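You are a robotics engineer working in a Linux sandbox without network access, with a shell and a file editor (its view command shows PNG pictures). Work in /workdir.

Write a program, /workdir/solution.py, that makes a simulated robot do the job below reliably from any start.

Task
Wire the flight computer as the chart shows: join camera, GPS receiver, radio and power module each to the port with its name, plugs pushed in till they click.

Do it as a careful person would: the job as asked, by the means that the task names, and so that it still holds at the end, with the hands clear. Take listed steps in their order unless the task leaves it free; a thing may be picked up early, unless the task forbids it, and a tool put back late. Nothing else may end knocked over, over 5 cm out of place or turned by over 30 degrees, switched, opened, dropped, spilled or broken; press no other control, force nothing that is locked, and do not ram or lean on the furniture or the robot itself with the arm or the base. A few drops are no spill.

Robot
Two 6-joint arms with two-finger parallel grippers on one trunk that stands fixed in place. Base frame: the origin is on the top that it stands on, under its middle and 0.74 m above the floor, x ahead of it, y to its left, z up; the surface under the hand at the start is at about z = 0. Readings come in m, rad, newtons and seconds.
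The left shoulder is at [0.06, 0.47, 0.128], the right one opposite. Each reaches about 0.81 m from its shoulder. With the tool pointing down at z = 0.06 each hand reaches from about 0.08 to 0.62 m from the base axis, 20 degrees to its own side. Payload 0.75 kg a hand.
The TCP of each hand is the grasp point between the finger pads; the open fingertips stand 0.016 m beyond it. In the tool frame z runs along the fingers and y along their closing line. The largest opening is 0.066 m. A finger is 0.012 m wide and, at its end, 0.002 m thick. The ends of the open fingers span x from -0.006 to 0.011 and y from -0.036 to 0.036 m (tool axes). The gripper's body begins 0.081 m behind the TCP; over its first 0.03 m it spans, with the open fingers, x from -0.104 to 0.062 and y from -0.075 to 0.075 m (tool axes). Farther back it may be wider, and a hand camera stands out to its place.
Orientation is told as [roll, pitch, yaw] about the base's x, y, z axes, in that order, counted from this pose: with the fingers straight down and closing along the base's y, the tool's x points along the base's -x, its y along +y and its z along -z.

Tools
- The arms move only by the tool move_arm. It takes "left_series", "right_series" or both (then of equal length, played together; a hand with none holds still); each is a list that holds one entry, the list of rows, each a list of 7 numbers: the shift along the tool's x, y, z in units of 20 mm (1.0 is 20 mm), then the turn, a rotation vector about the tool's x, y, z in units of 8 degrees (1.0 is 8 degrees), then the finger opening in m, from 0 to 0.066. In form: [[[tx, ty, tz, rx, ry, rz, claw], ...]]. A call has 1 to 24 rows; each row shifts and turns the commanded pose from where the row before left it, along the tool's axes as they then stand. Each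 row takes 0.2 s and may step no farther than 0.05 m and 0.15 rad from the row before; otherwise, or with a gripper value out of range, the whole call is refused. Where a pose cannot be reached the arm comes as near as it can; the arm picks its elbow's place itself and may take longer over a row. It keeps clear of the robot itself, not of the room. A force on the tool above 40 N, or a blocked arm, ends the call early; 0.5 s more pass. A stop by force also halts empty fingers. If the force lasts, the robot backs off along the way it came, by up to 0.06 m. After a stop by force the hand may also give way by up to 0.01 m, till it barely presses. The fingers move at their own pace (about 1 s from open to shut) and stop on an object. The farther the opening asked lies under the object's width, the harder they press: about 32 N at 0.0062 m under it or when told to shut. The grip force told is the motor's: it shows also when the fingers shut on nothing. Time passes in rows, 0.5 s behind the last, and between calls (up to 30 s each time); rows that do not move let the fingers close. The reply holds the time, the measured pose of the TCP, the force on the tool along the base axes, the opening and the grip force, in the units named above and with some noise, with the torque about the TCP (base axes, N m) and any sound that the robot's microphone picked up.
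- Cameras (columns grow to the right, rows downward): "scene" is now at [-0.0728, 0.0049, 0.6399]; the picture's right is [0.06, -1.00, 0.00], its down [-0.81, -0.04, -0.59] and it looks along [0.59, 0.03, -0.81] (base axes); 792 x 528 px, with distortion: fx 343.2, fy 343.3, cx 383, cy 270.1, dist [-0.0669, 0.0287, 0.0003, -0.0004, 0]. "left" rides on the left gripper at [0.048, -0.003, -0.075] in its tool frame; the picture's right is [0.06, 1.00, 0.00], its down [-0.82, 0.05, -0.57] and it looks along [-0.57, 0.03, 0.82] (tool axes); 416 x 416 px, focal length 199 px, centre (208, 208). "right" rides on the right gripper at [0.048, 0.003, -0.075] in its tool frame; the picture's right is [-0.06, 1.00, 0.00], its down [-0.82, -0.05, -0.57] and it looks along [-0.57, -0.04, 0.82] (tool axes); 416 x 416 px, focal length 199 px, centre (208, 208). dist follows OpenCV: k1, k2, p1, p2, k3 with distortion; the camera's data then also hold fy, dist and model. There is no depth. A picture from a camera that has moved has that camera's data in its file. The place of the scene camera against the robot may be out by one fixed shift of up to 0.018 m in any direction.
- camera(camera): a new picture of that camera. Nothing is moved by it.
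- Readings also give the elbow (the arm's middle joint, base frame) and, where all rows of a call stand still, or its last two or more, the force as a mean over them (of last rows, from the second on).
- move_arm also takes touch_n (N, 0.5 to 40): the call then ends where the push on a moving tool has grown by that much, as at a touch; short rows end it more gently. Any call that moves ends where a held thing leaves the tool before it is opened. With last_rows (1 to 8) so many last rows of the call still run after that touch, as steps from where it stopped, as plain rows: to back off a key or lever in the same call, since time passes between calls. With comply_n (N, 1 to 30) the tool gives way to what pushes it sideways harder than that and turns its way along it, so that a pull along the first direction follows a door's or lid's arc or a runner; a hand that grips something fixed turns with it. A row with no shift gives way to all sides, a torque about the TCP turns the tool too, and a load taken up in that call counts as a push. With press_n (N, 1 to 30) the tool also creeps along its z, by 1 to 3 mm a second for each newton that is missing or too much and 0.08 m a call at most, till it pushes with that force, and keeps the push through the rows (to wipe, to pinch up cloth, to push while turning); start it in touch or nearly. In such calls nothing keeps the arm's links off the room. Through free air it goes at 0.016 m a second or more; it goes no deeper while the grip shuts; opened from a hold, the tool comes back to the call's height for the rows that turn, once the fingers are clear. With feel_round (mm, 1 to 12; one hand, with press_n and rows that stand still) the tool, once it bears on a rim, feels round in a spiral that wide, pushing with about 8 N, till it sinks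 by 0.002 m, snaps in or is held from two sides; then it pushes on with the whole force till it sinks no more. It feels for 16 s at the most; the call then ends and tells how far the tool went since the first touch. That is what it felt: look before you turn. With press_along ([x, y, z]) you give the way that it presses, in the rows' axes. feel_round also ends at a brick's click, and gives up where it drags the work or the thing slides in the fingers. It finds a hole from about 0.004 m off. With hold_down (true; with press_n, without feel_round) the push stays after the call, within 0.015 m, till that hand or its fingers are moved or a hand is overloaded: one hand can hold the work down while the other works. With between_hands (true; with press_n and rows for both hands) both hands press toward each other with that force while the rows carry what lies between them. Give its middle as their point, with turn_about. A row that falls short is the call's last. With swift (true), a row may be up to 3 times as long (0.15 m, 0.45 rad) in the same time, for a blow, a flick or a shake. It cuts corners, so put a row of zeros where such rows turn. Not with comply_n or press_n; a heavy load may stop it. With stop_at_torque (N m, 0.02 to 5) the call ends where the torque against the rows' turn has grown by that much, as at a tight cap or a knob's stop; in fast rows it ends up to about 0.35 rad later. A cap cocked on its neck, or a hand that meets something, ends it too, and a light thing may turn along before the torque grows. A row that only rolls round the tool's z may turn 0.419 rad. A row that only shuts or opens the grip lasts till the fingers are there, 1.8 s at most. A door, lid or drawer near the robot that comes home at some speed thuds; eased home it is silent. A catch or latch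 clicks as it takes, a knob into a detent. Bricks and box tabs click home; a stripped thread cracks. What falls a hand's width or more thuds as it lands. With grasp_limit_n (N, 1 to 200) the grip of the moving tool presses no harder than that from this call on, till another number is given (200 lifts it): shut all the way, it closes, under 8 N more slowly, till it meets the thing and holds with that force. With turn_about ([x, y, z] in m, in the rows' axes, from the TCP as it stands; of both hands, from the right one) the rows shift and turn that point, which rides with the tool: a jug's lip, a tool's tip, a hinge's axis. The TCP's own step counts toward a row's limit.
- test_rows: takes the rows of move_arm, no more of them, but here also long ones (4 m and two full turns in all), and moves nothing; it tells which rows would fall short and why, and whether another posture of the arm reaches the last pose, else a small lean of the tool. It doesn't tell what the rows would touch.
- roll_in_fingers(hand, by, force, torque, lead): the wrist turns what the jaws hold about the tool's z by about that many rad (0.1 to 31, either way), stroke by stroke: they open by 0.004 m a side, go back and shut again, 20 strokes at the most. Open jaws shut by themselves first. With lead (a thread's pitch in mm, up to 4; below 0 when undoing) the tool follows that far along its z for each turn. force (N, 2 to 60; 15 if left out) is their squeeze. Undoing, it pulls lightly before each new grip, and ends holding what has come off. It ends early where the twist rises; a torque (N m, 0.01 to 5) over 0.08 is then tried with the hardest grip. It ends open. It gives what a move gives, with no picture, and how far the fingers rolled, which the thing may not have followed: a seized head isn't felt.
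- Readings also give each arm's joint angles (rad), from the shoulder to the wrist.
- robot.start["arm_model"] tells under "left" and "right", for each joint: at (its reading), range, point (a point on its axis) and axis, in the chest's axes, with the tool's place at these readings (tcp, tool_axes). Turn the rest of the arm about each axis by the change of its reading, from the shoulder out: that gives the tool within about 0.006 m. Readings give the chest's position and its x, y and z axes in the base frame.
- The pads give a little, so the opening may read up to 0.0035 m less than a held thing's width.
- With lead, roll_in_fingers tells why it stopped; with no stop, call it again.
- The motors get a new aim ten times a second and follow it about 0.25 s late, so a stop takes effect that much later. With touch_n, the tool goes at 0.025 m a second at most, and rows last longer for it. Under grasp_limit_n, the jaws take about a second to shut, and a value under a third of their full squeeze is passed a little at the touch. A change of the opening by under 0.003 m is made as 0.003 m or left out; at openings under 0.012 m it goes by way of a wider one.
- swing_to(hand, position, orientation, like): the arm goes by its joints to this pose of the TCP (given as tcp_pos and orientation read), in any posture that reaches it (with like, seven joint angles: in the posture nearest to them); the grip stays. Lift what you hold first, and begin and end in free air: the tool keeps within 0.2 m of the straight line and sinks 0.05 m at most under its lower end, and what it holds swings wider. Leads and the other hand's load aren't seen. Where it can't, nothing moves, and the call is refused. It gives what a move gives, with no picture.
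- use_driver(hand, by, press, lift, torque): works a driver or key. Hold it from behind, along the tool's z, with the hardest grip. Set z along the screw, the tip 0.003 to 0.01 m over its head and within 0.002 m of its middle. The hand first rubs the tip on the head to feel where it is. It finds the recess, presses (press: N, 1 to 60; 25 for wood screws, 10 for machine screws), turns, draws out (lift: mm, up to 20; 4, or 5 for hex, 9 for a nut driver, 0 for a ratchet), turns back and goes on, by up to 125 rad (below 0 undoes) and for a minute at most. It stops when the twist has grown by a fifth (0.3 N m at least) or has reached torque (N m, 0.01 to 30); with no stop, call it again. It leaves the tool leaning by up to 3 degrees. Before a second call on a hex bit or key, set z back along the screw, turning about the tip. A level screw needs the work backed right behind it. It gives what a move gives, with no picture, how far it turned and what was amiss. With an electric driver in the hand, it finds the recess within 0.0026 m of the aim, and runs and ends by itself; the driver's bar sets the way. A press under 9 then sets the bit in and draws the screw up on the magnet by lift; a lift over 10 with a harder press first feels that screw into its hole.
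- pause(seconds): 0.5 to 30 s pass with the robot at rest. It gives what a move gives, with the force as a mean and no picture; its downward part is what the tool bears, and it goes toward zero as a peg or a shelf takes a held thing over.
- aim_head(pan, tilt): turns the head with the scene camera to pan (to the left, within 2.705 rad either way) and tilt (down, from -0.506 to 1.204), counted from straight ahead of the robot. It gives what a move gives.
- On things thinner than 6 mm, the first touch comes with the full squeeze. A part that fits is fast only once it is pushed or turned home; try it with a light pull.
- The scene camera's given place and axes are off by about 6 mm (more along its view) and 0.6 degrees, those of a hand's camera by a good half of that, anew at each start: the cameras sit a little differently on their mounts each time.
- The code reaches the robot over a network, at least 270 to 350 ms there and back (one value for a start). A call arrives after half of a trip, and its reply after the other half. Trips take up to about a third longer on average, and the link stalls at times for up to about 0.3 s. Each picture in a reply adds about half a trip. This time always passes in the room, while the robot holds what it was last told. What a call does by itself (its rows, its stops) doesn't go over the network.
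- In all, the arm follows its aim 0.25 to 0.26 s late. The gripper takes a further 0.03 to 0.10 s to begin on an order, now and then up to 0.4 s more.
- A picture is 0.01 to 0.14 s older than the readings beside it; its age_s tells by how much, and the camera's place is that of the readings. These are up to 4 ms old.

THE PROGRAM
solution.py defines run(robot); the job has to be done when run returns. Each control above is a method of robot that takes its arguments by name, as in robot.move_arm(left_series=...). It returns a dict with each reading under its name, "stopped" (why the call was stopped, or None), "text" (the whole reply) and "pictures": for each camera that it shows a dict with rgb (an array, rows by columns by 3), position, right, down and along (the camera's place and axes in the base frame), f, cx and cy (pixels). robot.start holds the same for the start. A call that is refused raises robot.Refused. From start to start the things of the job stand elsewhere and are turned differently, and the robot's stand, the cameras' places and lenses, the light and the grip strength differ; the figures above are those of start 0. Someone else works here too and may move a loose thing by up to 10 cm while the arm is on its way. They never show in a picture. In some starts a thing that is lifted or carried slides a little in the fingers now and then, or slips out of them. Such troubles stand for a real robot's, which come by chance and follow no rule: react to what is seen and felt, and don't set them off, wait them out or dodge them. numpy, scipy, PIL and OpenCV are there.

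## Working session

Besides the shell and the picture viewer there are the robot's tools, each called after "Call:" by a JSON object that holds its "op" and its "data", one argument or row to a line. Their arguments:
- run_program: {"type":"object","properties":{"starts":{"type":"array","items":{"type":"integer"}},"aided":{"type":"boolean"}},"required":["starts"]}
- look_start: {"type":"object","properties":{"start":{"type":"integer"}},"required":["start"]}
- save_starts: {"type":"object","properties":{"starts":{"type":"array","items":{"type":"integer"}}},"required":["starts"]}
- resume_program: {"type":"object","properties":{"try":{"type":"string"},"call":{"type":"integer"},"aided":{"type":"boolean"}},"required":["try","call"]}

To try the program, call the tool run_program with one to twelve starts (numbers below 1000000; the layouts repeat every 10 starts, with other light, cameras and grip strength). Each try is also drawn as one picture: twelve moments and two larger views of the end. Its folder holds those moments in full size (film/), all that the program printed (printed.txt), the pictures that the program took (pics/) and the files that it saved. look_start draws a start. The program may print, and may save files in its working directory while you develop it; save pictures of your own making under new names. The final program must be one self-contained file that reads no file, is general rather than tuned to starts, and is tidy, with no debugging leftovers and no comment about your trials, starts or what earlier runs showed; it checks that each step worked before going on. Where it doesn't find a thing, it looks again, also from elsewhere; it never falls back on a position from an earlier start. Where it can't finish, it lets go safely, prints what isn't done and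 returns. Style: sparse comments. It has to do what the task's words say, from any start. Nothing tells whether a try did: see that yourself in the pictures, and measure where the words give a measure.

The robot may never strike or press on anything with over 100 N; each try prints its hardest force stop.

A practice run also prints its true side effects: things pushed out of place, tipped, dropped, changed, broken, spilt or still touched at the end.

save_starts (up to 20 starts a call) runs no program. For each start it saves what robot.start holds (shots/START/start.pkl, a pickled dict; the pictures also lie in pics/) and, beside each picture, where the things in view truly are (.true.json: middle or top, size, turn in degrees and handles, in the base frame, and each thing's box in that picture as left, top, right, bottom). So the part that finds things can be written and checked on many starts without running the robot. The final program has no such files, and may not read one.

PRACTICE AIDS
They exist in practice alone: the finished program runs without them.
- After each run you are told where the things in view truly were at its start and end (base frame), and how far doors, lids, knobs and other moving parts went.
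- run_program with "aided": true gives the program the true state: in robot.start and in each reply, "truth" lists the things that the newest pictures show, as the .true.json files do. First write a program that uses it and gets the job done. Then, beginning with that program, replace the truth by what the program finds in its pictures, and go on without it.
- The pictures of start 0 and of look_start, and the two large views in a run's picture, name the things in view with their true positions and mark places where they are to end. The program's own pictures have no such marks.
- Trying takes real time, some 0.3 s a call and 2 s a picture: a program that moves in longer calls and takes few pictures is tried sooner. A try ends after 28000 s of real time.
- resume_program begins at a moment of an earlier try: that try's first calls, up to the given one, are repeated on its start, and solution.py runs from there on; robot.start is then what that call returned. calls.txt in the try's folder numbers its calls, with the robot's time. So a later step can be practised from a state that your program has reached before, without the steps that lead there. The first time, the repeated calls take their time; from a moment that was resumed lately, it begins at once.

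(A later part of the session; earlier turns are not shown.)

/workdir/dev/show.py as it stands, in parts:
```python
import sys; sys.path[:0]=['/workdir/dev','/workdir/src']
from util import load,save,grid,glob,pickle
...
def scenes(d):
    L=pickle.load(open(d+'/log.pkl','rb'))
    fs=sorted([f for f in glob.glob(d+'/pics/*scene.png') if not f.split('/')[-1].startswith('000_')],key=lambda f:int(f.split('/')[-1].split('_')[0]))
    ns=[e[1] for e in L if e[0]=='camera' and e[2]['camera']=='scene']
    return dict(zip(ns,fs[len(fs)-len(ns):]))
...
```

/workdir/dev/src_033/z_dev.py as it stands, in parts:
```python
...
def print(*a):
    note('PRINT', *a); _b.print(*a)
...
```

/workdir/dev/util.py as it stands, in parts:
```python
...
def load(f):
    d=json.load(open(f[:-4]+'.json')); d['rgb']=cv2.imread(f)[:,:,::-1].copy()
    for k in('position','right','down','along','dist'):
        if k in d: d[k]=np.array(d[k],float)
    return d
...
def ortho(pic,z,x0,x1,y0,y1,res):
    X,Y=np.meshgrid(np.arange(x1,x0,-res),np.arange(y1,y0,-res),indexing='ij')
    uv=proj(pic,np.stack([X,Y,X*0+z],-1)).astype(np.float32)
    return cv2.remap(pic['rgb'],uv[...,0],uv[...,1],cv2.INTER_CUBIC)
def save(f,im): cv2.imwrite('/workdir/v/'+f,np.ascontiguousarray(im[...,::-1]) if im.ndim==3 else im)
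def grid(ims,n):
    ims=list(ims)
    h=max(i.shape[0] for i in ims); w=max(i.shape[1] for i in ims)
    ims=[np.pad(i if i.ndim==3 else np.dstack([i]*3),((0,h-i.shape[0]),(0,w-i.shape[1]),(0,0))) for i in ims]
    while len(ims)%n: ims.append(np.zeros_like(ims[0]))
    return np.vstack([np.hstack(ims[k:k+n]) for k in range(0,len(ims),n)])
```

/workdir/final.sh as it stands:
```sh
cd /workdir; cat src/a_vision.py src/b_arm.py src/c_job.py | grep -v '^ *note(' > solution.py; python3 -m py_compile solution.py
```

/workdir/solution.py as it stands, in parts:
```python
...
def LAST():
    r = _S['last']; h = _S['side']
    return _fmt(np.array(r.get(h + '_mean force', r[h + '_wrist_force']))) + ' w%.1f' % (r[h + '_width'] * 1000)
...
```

```bash
cd /workdir && python3 dev/sum.py 035 | awk '/^==/{p=($2~/1055|1059|start61|start66/)} p' | cut -c1-150; cat dev/show.py | head -50; python3 - <<'E'
import sys; sys.path[:0]=['/workdir/dev','/workdir/src']
from show import *
from util import ortho
d='/workdir/runs/035_start1055';S=scenes(d);keys=list(S);print(keys)
ims=[]
for n in keys[-6:]:
    im=ortho(load(S[n]),.03,0.18,.46,-.15,.28,.001);cv2.putText(im,'%d'%n,(5,im.shape[0]-8),0,.55,(255,255,0),2);ims.append(im)
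save('a.png',grid(ims,3))
E
```

```text
== 035_start1055
18 red(298,-194,24)>comp.POW r RELAY c1.78 LAY[195.0 -70.0 7.0]
55 whi(303,-112,-6)>comp.RAD r c1.45 STOP@70( the held thing left the too) !70 the right arm was stopped: stopped in row 3 (right hand): th
75 bla(340,-62,-6)>comp.CAM r RELAY c1.46 LAY[165.0 -40.0 7.0]
110 whi(224,37,-6)>comp.GPS r c0.92 !132 the white plug has slid too far in the fingers LAY[345.0 -10.0 7.0] STOP@136( the held thing left the too) !1
140 whi(348,-4,12)>comp.GPS l c0.82 tr2.0 P17 STOP@209( the arm was blocked; the co) P20 !209 the white plug did not click into the GPS port of the co
230 whi(338,124,42)>comp.GPS l c1.18 tr0.6 P8 SNAP@282 P11
288 whi(308,-113,-6)>comp.RAD r t0.2 c1.13 tr3.3 P14 SNAP@344 P17
350 red(208,-77,18)>comp.POW r c0.70 tr2.6 P5 P8 SNAP@424 P11
430 bla(174,-58,-42)>comp.CAM r c0.40 tr-0.5 P11 SNAP@483 P14
489 bla(344,67,-24)>came.CAM l c0.17 tr0.6 P26 !546 the black plug did not click into the CAMERA port of the cam LAY[330.0 20.0 7.0]
565 red(279,-270,-18)>powe.POW r c0.61 tr2.4 P8 SNAP@628 P11
634 whi(308,-245,-6)>radi.RAD r c0.45 tr4.2 P5 P14 SNAP@711 P17
717 bla(321,36,0)>came.CAM l c0.58 tr0.9 P11 SNAP@774 P14
780 whi(298,190,72)>GPS.GPS l c0.39 tr1.0 P11 SNAP@845 P14
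851 END 1.21e+03 cpu 125
== 035_start1059
18 whi(288,-142,0)>radi.RAD r c1.47 tr3.3 P14 SNAP@77 P17
83 bla(303,98,0)>comp.CAM l c1.46 !104 the black plug has slid too far in the fingers LAY[285.0 170.0 7.0]
124 whi(182,151,-12)>comp.GPS l c1.34 tr1.2 P11 SNAP@172 P14
178 bla(298,229,0)>came.CAM l c0.89 tr0.5 P11 SNAP@227 P14
233 whi(224,277,30)>GPS.GPS l c0.55 tr0.9 P11 SNAP@289 P14
295 whi(285,-12,0)>comp.RAD r c0.39 tr3.0 P11 SNAP@348 P14
354 red(261,-310,0)>powe.POW r c0.46 tr1.3 P11 SNAP@410 P14
416 red(249,-178,-6)>comp.POW r c0.29 tr2.2 P11 SNAP@468 P14
474 bla(300,164,-24)>comp.CAM l c0.42 tr-1.1 P11 SNAP@520 P14
526 END 711 cpu 38.3
== 035_start61
18 red(128,-62,24)>comp.POW r t-0.25 RELAY c1.09 LAY[195.0 -55.0 7.0]
54 whi(242,40,0)>comp.RAD r c0.49 tr2.7 P11 P14 SNAP@119 P17
125 bla(248,97,6)>comp.CAM l c0.42 tr-0.3 P14 SNAP@177 P17
183 whi(180,158,48)>comp.GPS l c0.34 tr1.2 P11 SNAP@235 P14
241 bla(236,229,6)>came.CAM l c0.17 !262 the black plug has slid too far in the fingers LAY[255.0 305.0 7.0]
284 whi(96,264,54)>GPS.GPS l c0.17 tr1.0 P11 SNAP@340 P14
346 red(180,-180,0)>powe.POW r c0.27 tr2.8 P26 SNAP@404 P29
410 red(195,-48,18)>comp.POW l c0.23 tr1.7 P14 SNAP@472 P17
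478 whi(243,-94,6)>radi.RAD r c0.15 tr3.2 P11 SNAP@529 P14
535 bla(258,308,30)>came.CAM l c0.20 tr0.1 P8 SNAP@584 P11
590 END 800 cpu 53.4
== 035_start66
18 bla(324,260,-12)>came.CAM l c1.59 tr0.7 P17 SNAP@73 P20
79 whi(234,264,-24)>GPS.GPS l c1.23 tr0.2 P11 SNAP@131 P14
137 bla(291,134,-24)>comp.CAM l c1.05 tr0.1 P11 SNAP@198 P14
204 whi(276,2,-18)>comp.RAD r c0.65 tr3.8 P11 SNAP@248 P14
254 red(300,-168,-24)>comp.POW r c0.62 tr1.8 P11 SNAP@312 P14
318 whi(234,-120,-18)>radi.RAD r c0.20 tr3.4 P11 SNAP@375 P14
381 red(242,-257,-60)>powe.POW r c0.16 tr2.7 P17 SNAP@434 P20
440 whi(194,130,-36)>comp.GPS l c0.27 tr0.9 P11 SNAP@501 P14
507 END 674 cpu 35.4
import sys; sys.path[:0]=['/workdir/dev','/workdir/src']
from util import load,save,grid,glob,pickle
from a_vision import *
def looks(d):
    L=pickle.load(open(d+'/log.pkl','rb'));out={}
    fs=sorted([f for f in glob.glob(d+'/pics/*.png') if 'scene' not in f.split('/')[-1] and not f.split('/')[-1].startswith('000_')],key=lambda f:int(f.split('/')[-1].split('_')[0]))
    ls=[e for e in L if e[0]=='look']
    assert len(fs)>=len(ls),(len(fs),len(ls))
    for e,f in zip(ls,fs[len(fs)-len(ls):]):
        out[e[1]]=e[2];e[2]['file']=f;assert e[2]['side'] in f
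    return L,out
def scenes(d):
    L=pickle.load(open(d+'/log.pkl','rb'))
    fs=sorted([f for f in glob.glob(d+'/pics/*scene.png') if not f.split('/')[-1].startswith('000_')],key=lambda f:int(f.split('/')[-1].split('_')[0]))
    ns=[e[1] for e in L if e[0]=='camera' and e[2]['camera']=='scene']
    return dict(zip(ns,fs[len(fs)-len(ns):]))
def getpic(d,n,m):
    pic=Picture(load(m['file']));pic.place,pic.axes,pic.tool=m['place'],m['axes'],m['tool']
    pic.hidden=pic.cover(finger_shapes(pic,m['width']),2);return pic
if __name__=='__main__':
    d=sys.argv[1];L,M=looks(d);ims=[];x,y,w,h,k=map(float,(sys.argv[4] if len(sys.argv)>4 else '148,120,120,170,3').split(','))
    over=len(sys.argv)<6
    for n in map(int,sys.argv[3].split(',')):
        n=min(M,key=lambda a:abs(a-n));m=M[n];pic=getpic(d,n,m)
        im=cv2.warpAffine(np.uint8(pic.rgb),np.float32([[-k,0,k*(415-x)],[0,-k,k*(415-y)]]),(int(w*k),int(h*k)),flags=cv2.INTER_CUBIC)
        f=lambda p:np.int32(np.round((415-np.array(p)-(x,y))*k*8))
        if m['held'] is not None and over:
            P,R=pic.tool[0]+pic.tool[1]@m['held'][0],pic.tool[1]@m['held'][1]
            for s in plug_shapes(pic,m['colour'],P,R)[:3]: cv2.polylines(im,[f(s)],True,(255,255,0),1,cv2.LINE_AA,3)
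            for p,(Q,S) in m['sites'].items():
                a,b=FACES[p[1]][4:];cv2.polylines(im,[f(pic.project(Face.points(Q,S,np.array([-a,a,a,-a]),np.array([-b,-b,b,b]))))],True,(0,255,0),1,cv2.LINE_AA,3)
        cv2.putText(im,str(n),(5,15),0,.5,(255,0,255),1);ims.append(im)
    save('a.png',grid(ims,int(sys.argv[2])))
[10, 18, 55, 75, 110, 140, 230, 288, 350, 430, 489, 565, 634, 717, 780, 851]
```

View /workdir/v/a.png

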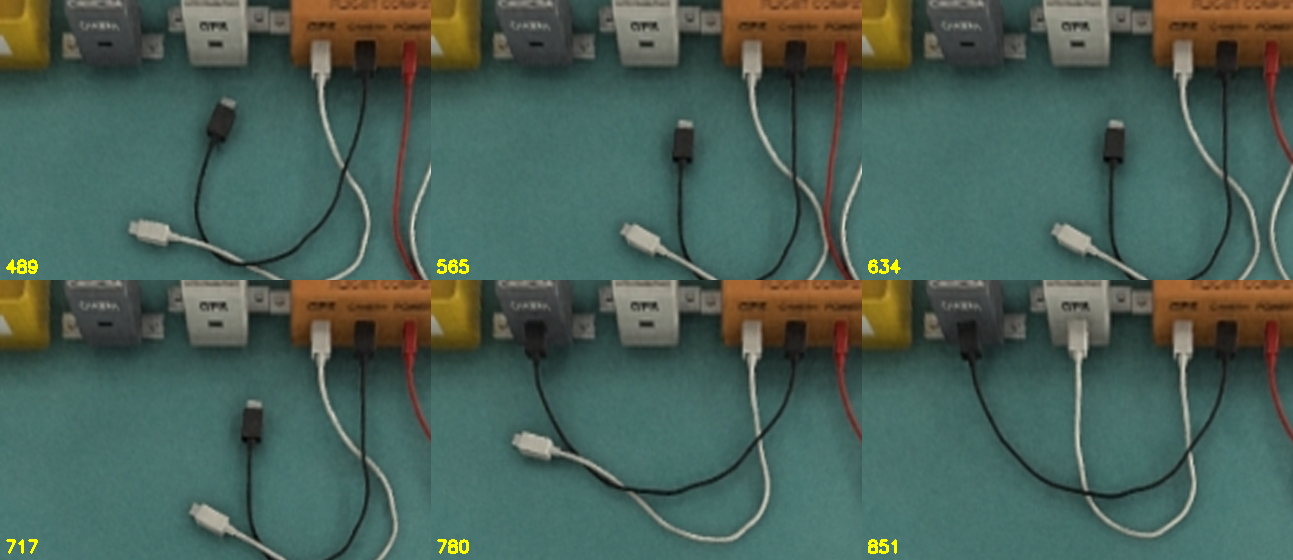

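```bash
cd /workdir && awk '$1>=780 && $1<=851' runs/035_start1055/trace.txt | grep -v " at \| held \| sight " | cut -c1-150 | head -50; python3 dev/show.py runs/035_start1055 4 782,784,788,803 0,0,416,416,0.8 x
```

```text
780 loose black []
780 loose white [1.09]
780 loose red []
780 costs x:0.39 0
780 connect white [298.5 190.0 7.0] 72 ('GPS receiver', 'GPS') left 0 0.35 True
782 locate left ('GPS receiver', 'GPS') 0.808 0.888 [3.3 -22.5 6.4] [1.3 -3.7 -4.1]
784 spot 1.08 [10.0 -15.0 0.0] -6 0.964 [-0.5 0.8 -3.5] [-0.7 -0.6 2.2]
787 spot 1.08 [-3.0 0.0 0.0] -2.18 0.963 [0.0 -0.4 -1.9] [-1.5 0.1 1.2]
791 feel 0.45 0
792 feel 2.15 0.9
793 feel 3.05 1.4
794 feel 5.05 0.7
795 feel 5.45 5.7
796 feel 5.55 8.4
797 feel 5.55 10.6
797 touch [-0.3 1.1 -0.6] [-1.1 -0.3 10.2] w29.0
801 lifted [0.8 -0.1 2.6] [-1.3 1.2 1.1] w30.0
802 grip 0.0171 [-8.5 0.0 18.9]
806 front -8.33 21.7
819 feel 0.4 0
820 feel 0.599 6.37
821 feel 1.21 2.51
822 feel 3.44 5.61
823 feel 3.86 0.403
824 feel 4.55 0.146
825 feel 4.8 2.43
826 feel 4.8 1.98
827 feel 4.8 4.53
828 trim [-0.7 0.0 1.0] [-2.3 -0.5 0.0] w17.1
842 push 5 [2.2 -0.7 0.1] [-4.2 0.8 -4.7] w16.9
843 push 8 [3.8 -0.4 1.4] [-10.9 7.4 -5.1] w16.9
844 push 11 [5.9 -0.1 1.4] [-14.5 6.5 -1.3] w16.9
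845 TEXT ['heard: snap']
845 push 14 [9.4 0.3 1.4] [-20.1 9.2 -0.9] w16.9
851 END 1.21e+03 cpu 125
```

View /workdir/v/a.png

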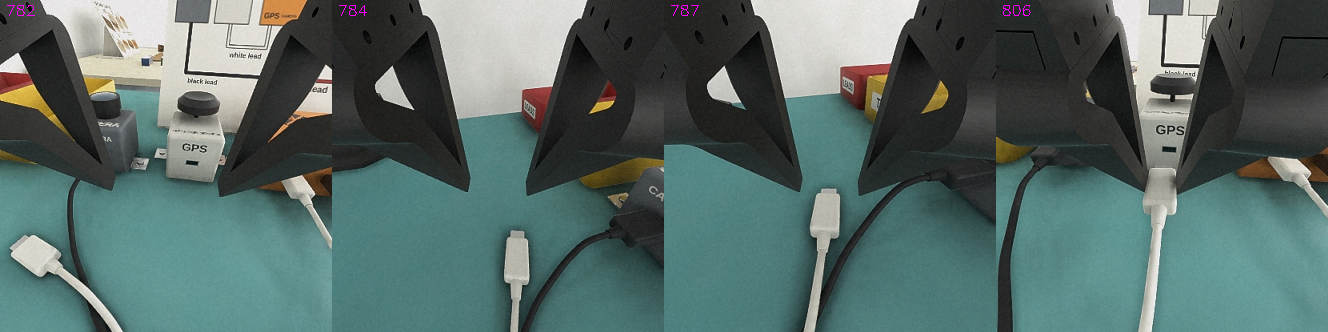

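```bash
cd /workdir && sh final.sh && cp solution.py dev/final_b.py && cp -r src dev/src_035 && md5sum solution.py && awk 'length>120' solution.py; grep -c "note\|LAST" solution.py
```

```text
20ffa999ea8a0e9803bd3820bf9237f5  solution.py
0
```

Call:
{"op": "run_program", "data": {
  "starts": [70,71,72,73,74,75,76,77,78,79]
}}

```text
start 70: the program ran to its end; ended at 701 s after 502 calls; force stops 0; side effects: none; picture: runs/036_start70/film.png
truly, at the start (base frame, m): black lead middle [0.191, 0.035, 0.003]; black plug middle [0.315, 0.079, 0.006], turned -101.0 degrees; black plug middle [0.291, -0.049, 0.006], turned -101.0 degrees; white lead middle [0.156, 0.192, 0.003]; white plug middle [0.286, 0.189, 0.006], turned -121.0 degrees; white plug middle [0.218, 0.078, 0.006], turned -121.0 degrees; white lead middle [0.148, -0.039, 0.004]; white plug middle [0.267, 0.017, 0.006], turned -95.0 degrees; white plug middle [0.255, -0.113, 0.006], turned -95.0 degrees; red lead middle [0.132, -0.22, 0.003]; red plug middle [0.249, -0.161, 0.006], turned -93.0 degrees; red plug middle [0.243, -0.291, 0.006], turned -93.0 degrees; wiring chart middle [0.587, -0.077, 0.133], turned -88.0 degrees; parts bin middle [0.47, -0.46, 0.03], turned -90.0 degrees; parts bin middle [0.47, 0.36, 0.03], turned -90.0 degrees
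truly, at the end (base frame, m): black lead middle [0.247, 0.102, 0.018]; black plug middle [0.343, 0.23, 0.03], turned -90.0 degrees; black plug middle [0.343, -0.027, 0.03], turned -91.0 degrees; white lead middle [0.231, 0.07, 0.014]; white plug middle [0.343, 0.12, 0.03], turned -90.0 degrees; white plug middle [0.343, 0.016, 0.029], turned -90.0 degrees; white lead middle [0.231, -0.167, 0.013]; white plug middle [0.343, -0.116, 0.029], turned -90.0 degrees; white plug middle [0.343, -0.22, 0.029], turned -90.0 degrees; red lead middle [0.247, -0.2, 0.014]; red plug middle [0.344, -0.072, 0.029], turned -89.0 degrees; red plug middle [0.343, -0.33, 0.03], turned -90.0 degrees; parts bin middle [0.47, -0.46, 0.03], turned -90.0 degrees; parts bin middle [0.47, 0.36, 0.03], turned -90.0 degrees; parts bin middle [0.47, 0.51, 0.03], turned -90.0 degrees; parts bin middle [0.47, -0.61, 0.03], turned -90.0 degrees

start 71: the program ran to its end; ended at 937 s after 660 calls; force stops 0; side effects: none; picture: runs/036_start71/film.png
truly, at the start (base frame, m): black lead middle [0.127, 0.145, 0.003]; black plug middle [0.234, 0.22, 0.006], turned -85.0 degrees; black plug middle [0.245, 0.09, 0.006], turned -82.0 degrees; white lead middle [0.041, 0.134, 0.004]; white plug middle [0.097, 0.251, 0.006], turned -53.0 degrees; white plug middle [0.168, 0.15, 0.006], turned -55.0 degrees; white lead middle [0.127, -0.032, 0.003]; white plug middle [0.24, 0.034, 0.006], turned -90.0 degrees; white plug middle [0.241, -0.096, 0.006], turned -90.0 degrees; red lead middle [0.05, -0.172, 0.003]; red plug middle [0.129, -0.067, 0.006], turned -67.0 degrees; red plug middle [0.179, -0.187, 0.006], turned -67.0 degrees; wiring chart middle [0.546, 0.014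, 0.133], turned -89.0 degrees; parts bin middle [0.42, 0.46, 0.03], turned -90.0 degrees; parts bin middle [0.42, -0.36, 0.03], turned -90.0 degrees; parts bin middle [0.42, 0.61, 0.03], turned -90.0 degrees
truly, at the end (base frame, m): black lead middle [0.197, 0.2, 0.014]; black plug middle [0.293, 0.329, 0.03], turned -87.0 degrees; black plug middle [0.293, 0.072, 0.03], turned -90.0 degrees; white lead middle [0.18, 0.167, 0.014]; white plug middle [0.293, 0.221, 0.029], turned -91.0 degrees; white plug middle [0.293, 0.116, 0.03], turned -90.0 degrees; white lead middle [0.181, -0.067, 0.014]; white plug middle [0.293, -0.016, 0.03], turned -90.0 degrees; white plug middle [0.293, -0.12, 0.03], turned -90.0 degrees; red lead middle [0.196, -0.1, 0.019]; red plug middle [0.294, 0.028, 0.03], turned -90.0 degrees; red plug middle [0.294, -0.23, 0.03], turned -91.0 degrees; parts bin middle [0.42, 0.46, 0.03], turned -90.0 degrees; parts bin middle [0.42, -0.36, 0.03], turned -90.0 degrees; parts bin middle [0.42, -0.51, 0.03], turned -90.0 degrees; parts bin middle [0.42, 0.61, 0.03], turned -90.0 degrees
the red plug did not click into the POWER port of the computer

start 72: the program ran to its end; ended at 794 s after 585 calls; force stops 0; side effects: none; picture: runs/036_start72/film.png
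truly, at the start (base frame, m): black lead middle [0.177, 0.145, 0.003]; black plug middle [0.303, 0.181, 0.006], turned -104.0 degrees; black plug middle [0.271, 0.055, 0.006], turned -104.0 degrees; white lead middle [0.149, 0.281, 0.003]; white plug middle [0.237, 0.378, 0.006], turned -72.0 degrees; white plug middle [0.277, 0.254, 0.006], turned -72.0 degrees; white lead middle [0.176, -0.146, 0.003]; white plug middle [0.233, -0.028, 0.006], turned -57.0 degrees; white plug middle [0.306, -0.136, 0.006], turned -56.0 degrees; red lead middle [0.116, -0.148, 0.005]; red plug middle [0.222, -0.074, 0.006], turned -84.0 degrees; red plug middle [0.236, -0.201, 0.006], turned -86.0 degrees; wiring chart middle [0.594, -0.054, 0.133], turned -94.0 degrees; parts bin middle [0.47, 0.46, 0.03], turned -90.0 degrees; parts bin middle [0.47, -0.36, 0.03], turned -90.0 degrees
truly, at the end (base frame, m): black lead middle [0.247, 0.202, 0.015]; black plug middle [0.343, 0.33, 0.031], turned -88.0 degrees; black plug middle [0.343, 0.072, 0.03], turned -91.0 degrees; white lead middle [0.23, 0.166, 0.014]; white plug middle [0.343, 0.221, 0.029], turned -91.0 degrees; white plug middle [0.343, 0.116, 0.029], turned -90.0 degrees; white lead middle [0.231, -0.065, 0.013]; white plug middle [0.343, -0.016, 0.029], turned -90.0 degrees; white plug middle [0.343, -0.12, 0.03], turned -90.0 degrees; red lead middle [0.246, -0.1, 0.018]; red plug middle [0.343, 0.028, 0.029], turned -90.0 degrees; red plug middle [0.343, -0.23, 0.03], turned -90.0 degrees; parts bin middle [0.47, 0.46, 0.03], turned -90.0 degrees; parts bin middle [0.47, -0.36, 0.03], turned -90.0 degrees; parts bin middle [0.47, -0.51, 0.03], turned -90.0 degrees; parts bin middle [0.47, 0.61, 0.03], turned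 -90.0 degrees

start 73: the program ran to its end; ended at 740 s after 540 calls; force stops 0; side effects: none; picture: runs/036_start73/film.png
truly, at the start (base frame, m): black lead middle [0.171, 0.188, 0.003]; black plug middle [0.286, 0.252, 0.006], turned -90.0 degrees; black plug middle [0.283, 0.123, 0.006], turned -91.0 degrees; white lead middle [0.137, 0.222, 0.004]; white plug middle [0.214, 0.327, 0.006], turned -65.0 degrees; white plug middle [0.267, 0.209, 0.006], turned -68.0 degrees; white lead middle [0.207, 0.032, 0.003]; white plug middle [0.336, 0.052, 0.006], turned -111.0 degrees; white plug middle [0.29, -0.069, 0.006], turned -111.0 degrees; red lead middle [0.19, -0.205, 0.003]; red plug middle [0.293, -0.123, 0.006], turned -81.0 degrees; red plug middle [0.312, -0.252, 0.006], turned -81.0 degrees; parts bin middle [0.52, 0.51, 0.03], turned -90.0 degrees; wiring chart middle [0.652, 0.121, 0.133], turned -93.0 degrees; parts bin middle [0.52, 0.66, 0.03], turned -90.0 degrees; parts bin middle [0.52, -0.31, 0.03], turned -90.0 degrees
truly, at the end (base frame, m): black lead middle [0.296, 0.253, 0.015]; black plug middle [0.393, 0.379, 0.031], turned -88.0 degrees; black plug middle [0.392, 0.123, 0.03], turned -93.0 degrees; white lead middle [0.281, 0.216, 0.015]; white plug middle [0.393, 0.27, 0.03], turned -91.0 degrees; white plug middle [0.393, 0.166, 0.03], turned -89.0 degrees; white lead middle [0.281, -0.02, 0.012]; white plug middle [0.393, 0.034, 0.029], turned -90.0 degrees; white plug middle [0.393, -0.07, 0.029], turned -90.0 degrees; red lead middle [0.297, -0.05, 0.017]; red plug middle [0.393, 0.078, 0.029], turned -91.0 degrees; red plug middle [0.393, -0.18, 0.03], turned -91.0 degrees; parts bin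 middle [0.52, -0.46, 0.03], turned -90.0 degrees; parts bin middle [0.52, 0.51, 0.03], turned -90.0 degrees; parts bin middle [0.52, -0.31, 0.03], turned -90.0 degrees; parts bin middle [0.52, 0.66, 0.03], turned -90.0 degrees

start 74: the program ran to its end; ended at 770 s after 553 calls; force stops 0; side effects: none; picture: runs/036_start74/film.png
truly, at the start (base frame, m): black lead middle [0.131, 0.017, 0.004]; black plug middle [0.203, 0.127, 0.006], turned -65.0 degrees; black plug middle [0.263, 0.006, 0.006], turned -63.0 degrees; white lead middle [0.084, 0.128, 0.003]; white plug middle [0.203, 0.18, 0.006], turned -95.0 degrees; white plug middle [0.192, 0.05, 0.006], turned -95.0 degrees; white lead middle [0.072, -0.151, 0.004]; white plug middle [0.188, -0.112, 0.006], turned -102.0 degrees; white plug middle [0.181, -0.218, 0.006], turned -97.0 degrees; red lead middle [0.136, -0.225, 0.003]; red plug middle [0.253, -0.166, 0.006], turned -93.0 degrees; red plug middle [0.246, -0.296, 0.006], turned -93.0 degrees; wiring chart middle [0.538, -0.115, 0.133], turned -91.0 degrees; parts bin middle [0.42, -0.46, 0.03], turned -90.0 degrees; parts bin middle [0.42, 0.36, 0.03], turned -90.0 degrees; parts bin middle [0.42, -0.61, 0.03], turned -90.0 degrees
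truly, at the end (base frame, m): black lead middle [0.198, 0.1, 0.016]; black plug middle [0.293, 0.23, 0.031], turned -89.0 degrees; black plug middle [0.293, -0.028, 0.03], turned -90.0 degrees; white lead middle [0.181, 0.065, 0.014]; white plug middle [0.293, 0.121, 0.03], turned -91.0 degrees; white plug middle [0.293, 0.016, 0.03], turned -90.0 degrees; white lead middle [0.181, -0.17, 0.013]; white plug middle [0.293, -0.116, 0.03], turned -90.0 degrees; white plug middle [0.293, -0.22, 0.03], turned -90.0 degrees; red lead middle [0.198, -0.2, 0.015]; red plug middle [0.294, -0.072, 0.029], turned -90.0 degrees; red plug middle [0.294, -0.33, 0.03], turned -90.0 degrees; parts bin middle [0.42, 0.36, 0.03], turned -90.0 degrees; parts bin middle [0.42, -0.46, 0.03], turned -90.0 degrees; parts bin middle [0.42, 0.51, 0.03], turned -90.0 degrees; parts bin middle [0.42, -0.61, 0.03], turned -90.0 degrees

start 75: the program ran to its end; ended at 858 s after 595 calls; force stops 0; side effects: none; picture: runs/036_start75/film.png
truly, at the start (base frame, m): black lead middle [0.238, 0.011, 0.003]; black plug middle [0.356, 0.066, 0.006], turned -95.0 degrees; black plug middle [0.345, -0.064, 0.006], turned -95.0 degrees; white lead middle [0.113, 0.088, 0.003]; white plug middle [0.22, 0.162, 0.006], turned -85.0 degrees; white plug middle [0.231, 0.033, 0.006], turned -86.0 degrees; white lead middle [0.194, -0.171, 0.003]; white plug middle [0.309, -0.11, 0.006], turned -92.0 degrees; white plug middle [0.305, -0.241, 0.006], turned -92.0 degrees; red lead middle [0.231, -0.305, 0.004]; red plug middle [0.304, -0.193, 0.006], turned -63.0 degrees; red plug middle [0.364, -0.326, 0.006], turned -70.0 degrees; wiring chart middle [0.64, -0.075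, 0.133], turned -90.0 degrees; parts bin middle [0.52, 0.31, 0.03], turned -90.0 degrees; parts bin middle [0.52, -0.51, 0.03], turned -90.0 degrees
truly, at the end (base frame, m): black lead middle [0.295, 0.053, 0.016]; black plug middle [0.393, 0.179, 0.031], turned -87.0 degrees; black plug middle [0.393, -0.076, 0.03], turned -95.0 degrees; white lead middle [0.281, 0.015, 0.015]; white plug middle [0.393, 0.07, 0.031], turned -90.0 degrees; white plug middle [0.393, -0.034, 0.03], turned -90.0 degrees; white lead middle [0.281, -0.214, 0.014]; white plug middle [0.393, -0.166, 0.03], turned -90.0 degrees; white plug middle [0.393, -0.27, 0.03], turned -90.0 degrees; red lead middle [0.296, -0.251, 0.019]; red plug middle [0.393, -0.122, 0.029], turned -89.0 degrees; red plug middle [0.394, -0.38, 0.03], turned -90.0 degrees; parts bin middle [0.52, 0.46, 0.03], turned -90.0 degrees; parts bin middle [0.52, -0.51, 0.03], turned -90.0 degrees; parts bin middle [0.52, 0.31, 0.03], turned -90.0 degrees; parts bin middle [0.52, -0.66, 0.03], turned -90.0 degrees

start 76: the program ran to its end; ended at 669 s after 507 calls; force stops 0; side effects: none; picture: runs/036_start76/film.png
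truly, at the start (base frame, m): black lead middle [0.188, 0.235, 0.003]; black plug middle [0.314, 0.27, 0.006], turned -104.0 degrees; black plug middle [0.282, 0.144, 0.006], turned -104.0 degrees; white lead middle [0.095, 0.246, 0.003]; white plug middle [0.223, 0.272, 0.006], turned -108.0 degrees; white plug middle [0.181, 0.149, 0.006], turned -109.0 degrees; white lead middle [0.141, -0.011, 0.003]; white plug middle [0.27, 0.012, 0.006], turned -110.0 degrees; white plug middle [0.226, -0.11, 0.006], turned -110.0 degrees; red lead middle [0.162, -0.167, 0.003]; red plug middle [0.293, -0.159, 0.006], turned -116.0 degrees; red plug middle [0.235, -0.276, 0.006], turned -117.0 degrees; parts bin middle [0.47, 0.46, 0.03], turned -90.0 degrees; wiring chart middle [0.609, 0.06, 0.133], turned -88.0 degrees; parts bin middle [0.47, 0.61, 0.03], turned -90.0 degrees; parts bin middle [0.47, -0.36, 0.03], turned -90.0 degrees
truly, at the end (base frame, m): black lead middle [0.246, 0.199, 0.015]; black plug middle [0.343, 0.328, 0.03], turned -86.0 degrees; black plug middle [0.343, 0.073, 0.031], turned -91.0 degrees; white lead middle [0.231, 0.169, 0.016]; white plug middle [0.343, 0.22, 0.03], turned -90.0 degrees; white plug middle [0.343, 0.116, 0.031], turned -91.0 degrees; white lead middle [0.231, -0.067, 0.013]; white plug middle [0.343, -0.016, 0.03], turned -90.0 degrees; white plug middle [0.343, -0.12, 0.03], turned -90.0 degrees; red lead middle [0.247, -0.101, 0.018]; red plug middle [0.343, 0.028, 0.029], turned -89.0 degrees; red plug middle [0.344, -0.23, 0.03], turned -89.0 degrees; parts bin middle [0.47, 0.46, 0.03], turned -90.0 degrees; parts bin middle [0.47, -0.36, 0.03], turned -90.0 degrees; parts bin middle [0.47, -0.51, 0.03],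 turned -90.0 degrees; parts bin middle [0.47, 0.61, 0.03], turned -90.0 degrees

start 77: the program ran to its end; ended at 779 s after 544 calls; force stops 0; side effects: none; picture: runs/036_start77/film.png
truly, at the start (base frame, m): black lead middle [0.145, 0.026, 0.004]; black plug middle [0.222, 0.128, 0.006], turned -71.0 degrees; black plug middle [0.282, -0.001, 0.006], turned -76.0 degrees; white lead middle [0.121, 0.154, 0.003]; white plug middle [0.245, 0.193, 0.006], turned -103.0 degrees; white plug middle [0.217, 0.062, 0.006], turned -101.0 degrees; white lead middle [0.191, -0.22, 0.003]; white plug middle [0.295, -0.141, 0.006], turned -83.0 degrees; white plug middle [0.311, -0.27, 0.006], turned -82.0 degrees; red lead middle [0.14, -0.289, 0.004]; red plug middle [0.231, -0.196, 0.006], turned -72.0 degrees; red plug middle [0.266, -0.313, 0.006], turned -73.0 degrees; wiring chart middle [0.596, 0.02, 0.133], turned -87.0 degrees; parts bin middle [0.47, -0.46, 0.03], turned -90.0 degrees; parts bin middle [0.47, 0.36, 0.03], turned -90.0 degrees; parts bin middle [0.47, -0.61, 0.03], turned -90.0 degrees
truly, at the end (base frame, m): black lead middle [0.248, 0.101, 0.015]; black plug middle [0.343, 0.23, 0.03], turned -90.0 degrees; black plug middle [0.343, -0.028, 0.03], turned -90.0 degrees; white lead middle [0.231, 0.063, 0.013]; white plug middle [0.343, 0.12, 0.029], turned -90.0 degrees; white plug middle [0.343, 0.016, 0.03], turned -90.0 degrees; white lead middle [0.231, -0.175, 0.012]; white plug middle [0.343, -0.116, 0.029], turned -90.0 degrees; white plug middle [0.342, -0.22, 0.029], turned -90.0 degrees; red lead middle [0.246, -0.201, 0.017]; red plug middle [0.343, -0.072, 0.029], turned -89.0 degrees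; red plug middle [0.343, -0.33, 0.03], turned -90.0 degrees; parts bin middle [0.47, -0.46, 0.03], turned -90.0 degrees; parts bin middle [0.47, 0.36, 0.03], turned -90.0 degrees; parts bin middle [0.47, 0.51, 0.03], turned -90.0 degrees; parts bin middle [0.47, -0.61, 0.03], turned -90.0 degrees

start 78: the program ran to its end; ended at 668 s after 504 calls; force stops 0; side effects: none; picture: runs/036_start78/film.png
truly, at the start (base frame, m): black lead middle [0.224, 0.124, 0.003]; black plug middle [0.342, 0.179, 0.006], turned -95.0 degrees; black plug middle [0.331, 0.05, 0.006], turned -95.0 degrees; white lead middle [0.217, 0.176, 0.003]; white plug middle [0.338, 0.225, 0.006], turned -98.0 degrees; white plug middle [0.321, 0.096, 0.006], turned -98.0 degrees; white lead middle [0.225, -0.067, 0.003]; white plug middle [0.355, -0.062, 0.006], turned -118.0 degrees; white plug middle [0.294, -0.177, 0.006], turned -118.0 degrees; red lead middle [0.224, -0.249, 0.003]; red plug middle [0.354, -0.263, 0.006], turned -126.0 degrees; red plug middle [0.279, -0.368, 0.006], turned -126.0 degrees; wiring chart middle [0.639, -0.002, 0.133], turned -86.0 degrees; parts bin middle [0.52, 0.41, 0.03], turned -90.0 degrees; parts bin middle [0.52, -0.41, 0.03], turned -90.0 degrees
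truly, at the end (base frame, m): black lead middle [0.296, 0.15, 0.017]; black plug middle [0.393, 0.279, 0.03], turned -88.0 degrees; black plug middle [0.393, 0.022, 0.03], turned -91.0 degrees; white lead middle [0.281, 0.125, 0.015]; white plug middle [0.393, 0.17, 0.03], turned -91.0 degrees; white plug middle [0.393, 0.066, 0.03], turned -90.0 degrees; white lead middle [0.281, -0.123, 0.013]; white plug middle [0.393, -0.066, 0.03], turned -90.0 degrees; white plug middle [0.393, -0.171, 0.03], turned -89.0 degrees; red lead middle [0.296, -0.151, 0.018]; red plug middle [0.394, -0.022, 0.029], turned -89.0 degrees; red plug middle [0.393, -0.28, 0.029], turned -90.0 degrees; parts bin middle [0.52, 0.41, 0.03], turned -90.0 degrees; parts bin middle [0.52, -0.41, 0.03], turned -90.0 degrees; parts bin middle [0.52, 0.56, 0.03], turned -90.0 degrees; parts bin middle [0.52, -0.56, 0.03], turned -90.0 degrees

start 79: the program ran to its end; ended at 857 s after 652 calls; force stops 0; side effects: none; picture: runs/036_start79/film.png
truly, at the start (base frame, m): black lead middle [0.183, 0.161, 0.003]; black plug middle [0.295, 0.228, 0.006], turned -89.0 degrees; black plug middle [0.297, 0.098, 0.006], turned -89.0 degrees; white lead middle [0.088, 0.245, 0.003]; white plug middle [0.215, 0.276, 0.006], turned -106.0 degrees; white plug middle [0.178, 0.151, 0.006], turned -105.0 degrees; white lead middle [0.169, -0.08, 0.003]; white plug middle [0.281, -0.012, 0.006], turned -89.0 degrees; white plug middle [0.284, -0.142, 0.006], turned -89.0 degrees; red lead middle [0.139, -0.256, 0.003]; red plug middle [0.247, -0.181, 0.006], turned -85.0 degrees; red plug middle [0.258, -0.311, 0.006], turned -85.0 degrees; parts bin middle [0.47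, 0.46, 0.03], turned -90.0 degrees; wiring chart middle [0.587, 0.048, 0.133], turned -94.0 degrees; parts bin middle [0.47, -0.36, 0.03], turned -90.0 degrees; parts bin middle [0.47, 0.61, 0.03], turned -90.0 degrees
truly, at the end (base frame, m): black lead middle [0.247, 0.202, 0.018]; black plug middle [0.344, 0.33, 0.03], turned -90.0 degrees; black plug middle [0.343, 0.072, 0.03], turned -91.0 degrees; white lead middle [0.231, 0.165, 0.016]; white plug middle [0.343, 0.22, 0.031], turned -90.0 degrees; white plug middle [0.343, 0.116, 0.03], turned -90.0 degrees; white lead middle [0.231, -0.07, 0.013]; white plug middle [0.343, -0.016, 0.03], turned -90.0 degrees; white plug middle [0.343, -0.12, 0.03], turned -90.0 degrees; red lead middle [0.247, -0.1, 0.018]; red plug middle [0.344, 0.028, 0.03], turned -90.0 degrees; red plug middle [0.344, -0.23, 0.03], turned -91.0 degrees; parts bin middle [0.47, 0.46, 0.03], turned -90.0 degrees; parts bin middle [0.47, -0.36, 0.03], turned -90.0 degrees; parts bin middle [0.47, -0.51, 0.03], turned -90.0 degrees; parts bin middle [0.47, 0.61, 0.03], turned -90.0 degrees
```

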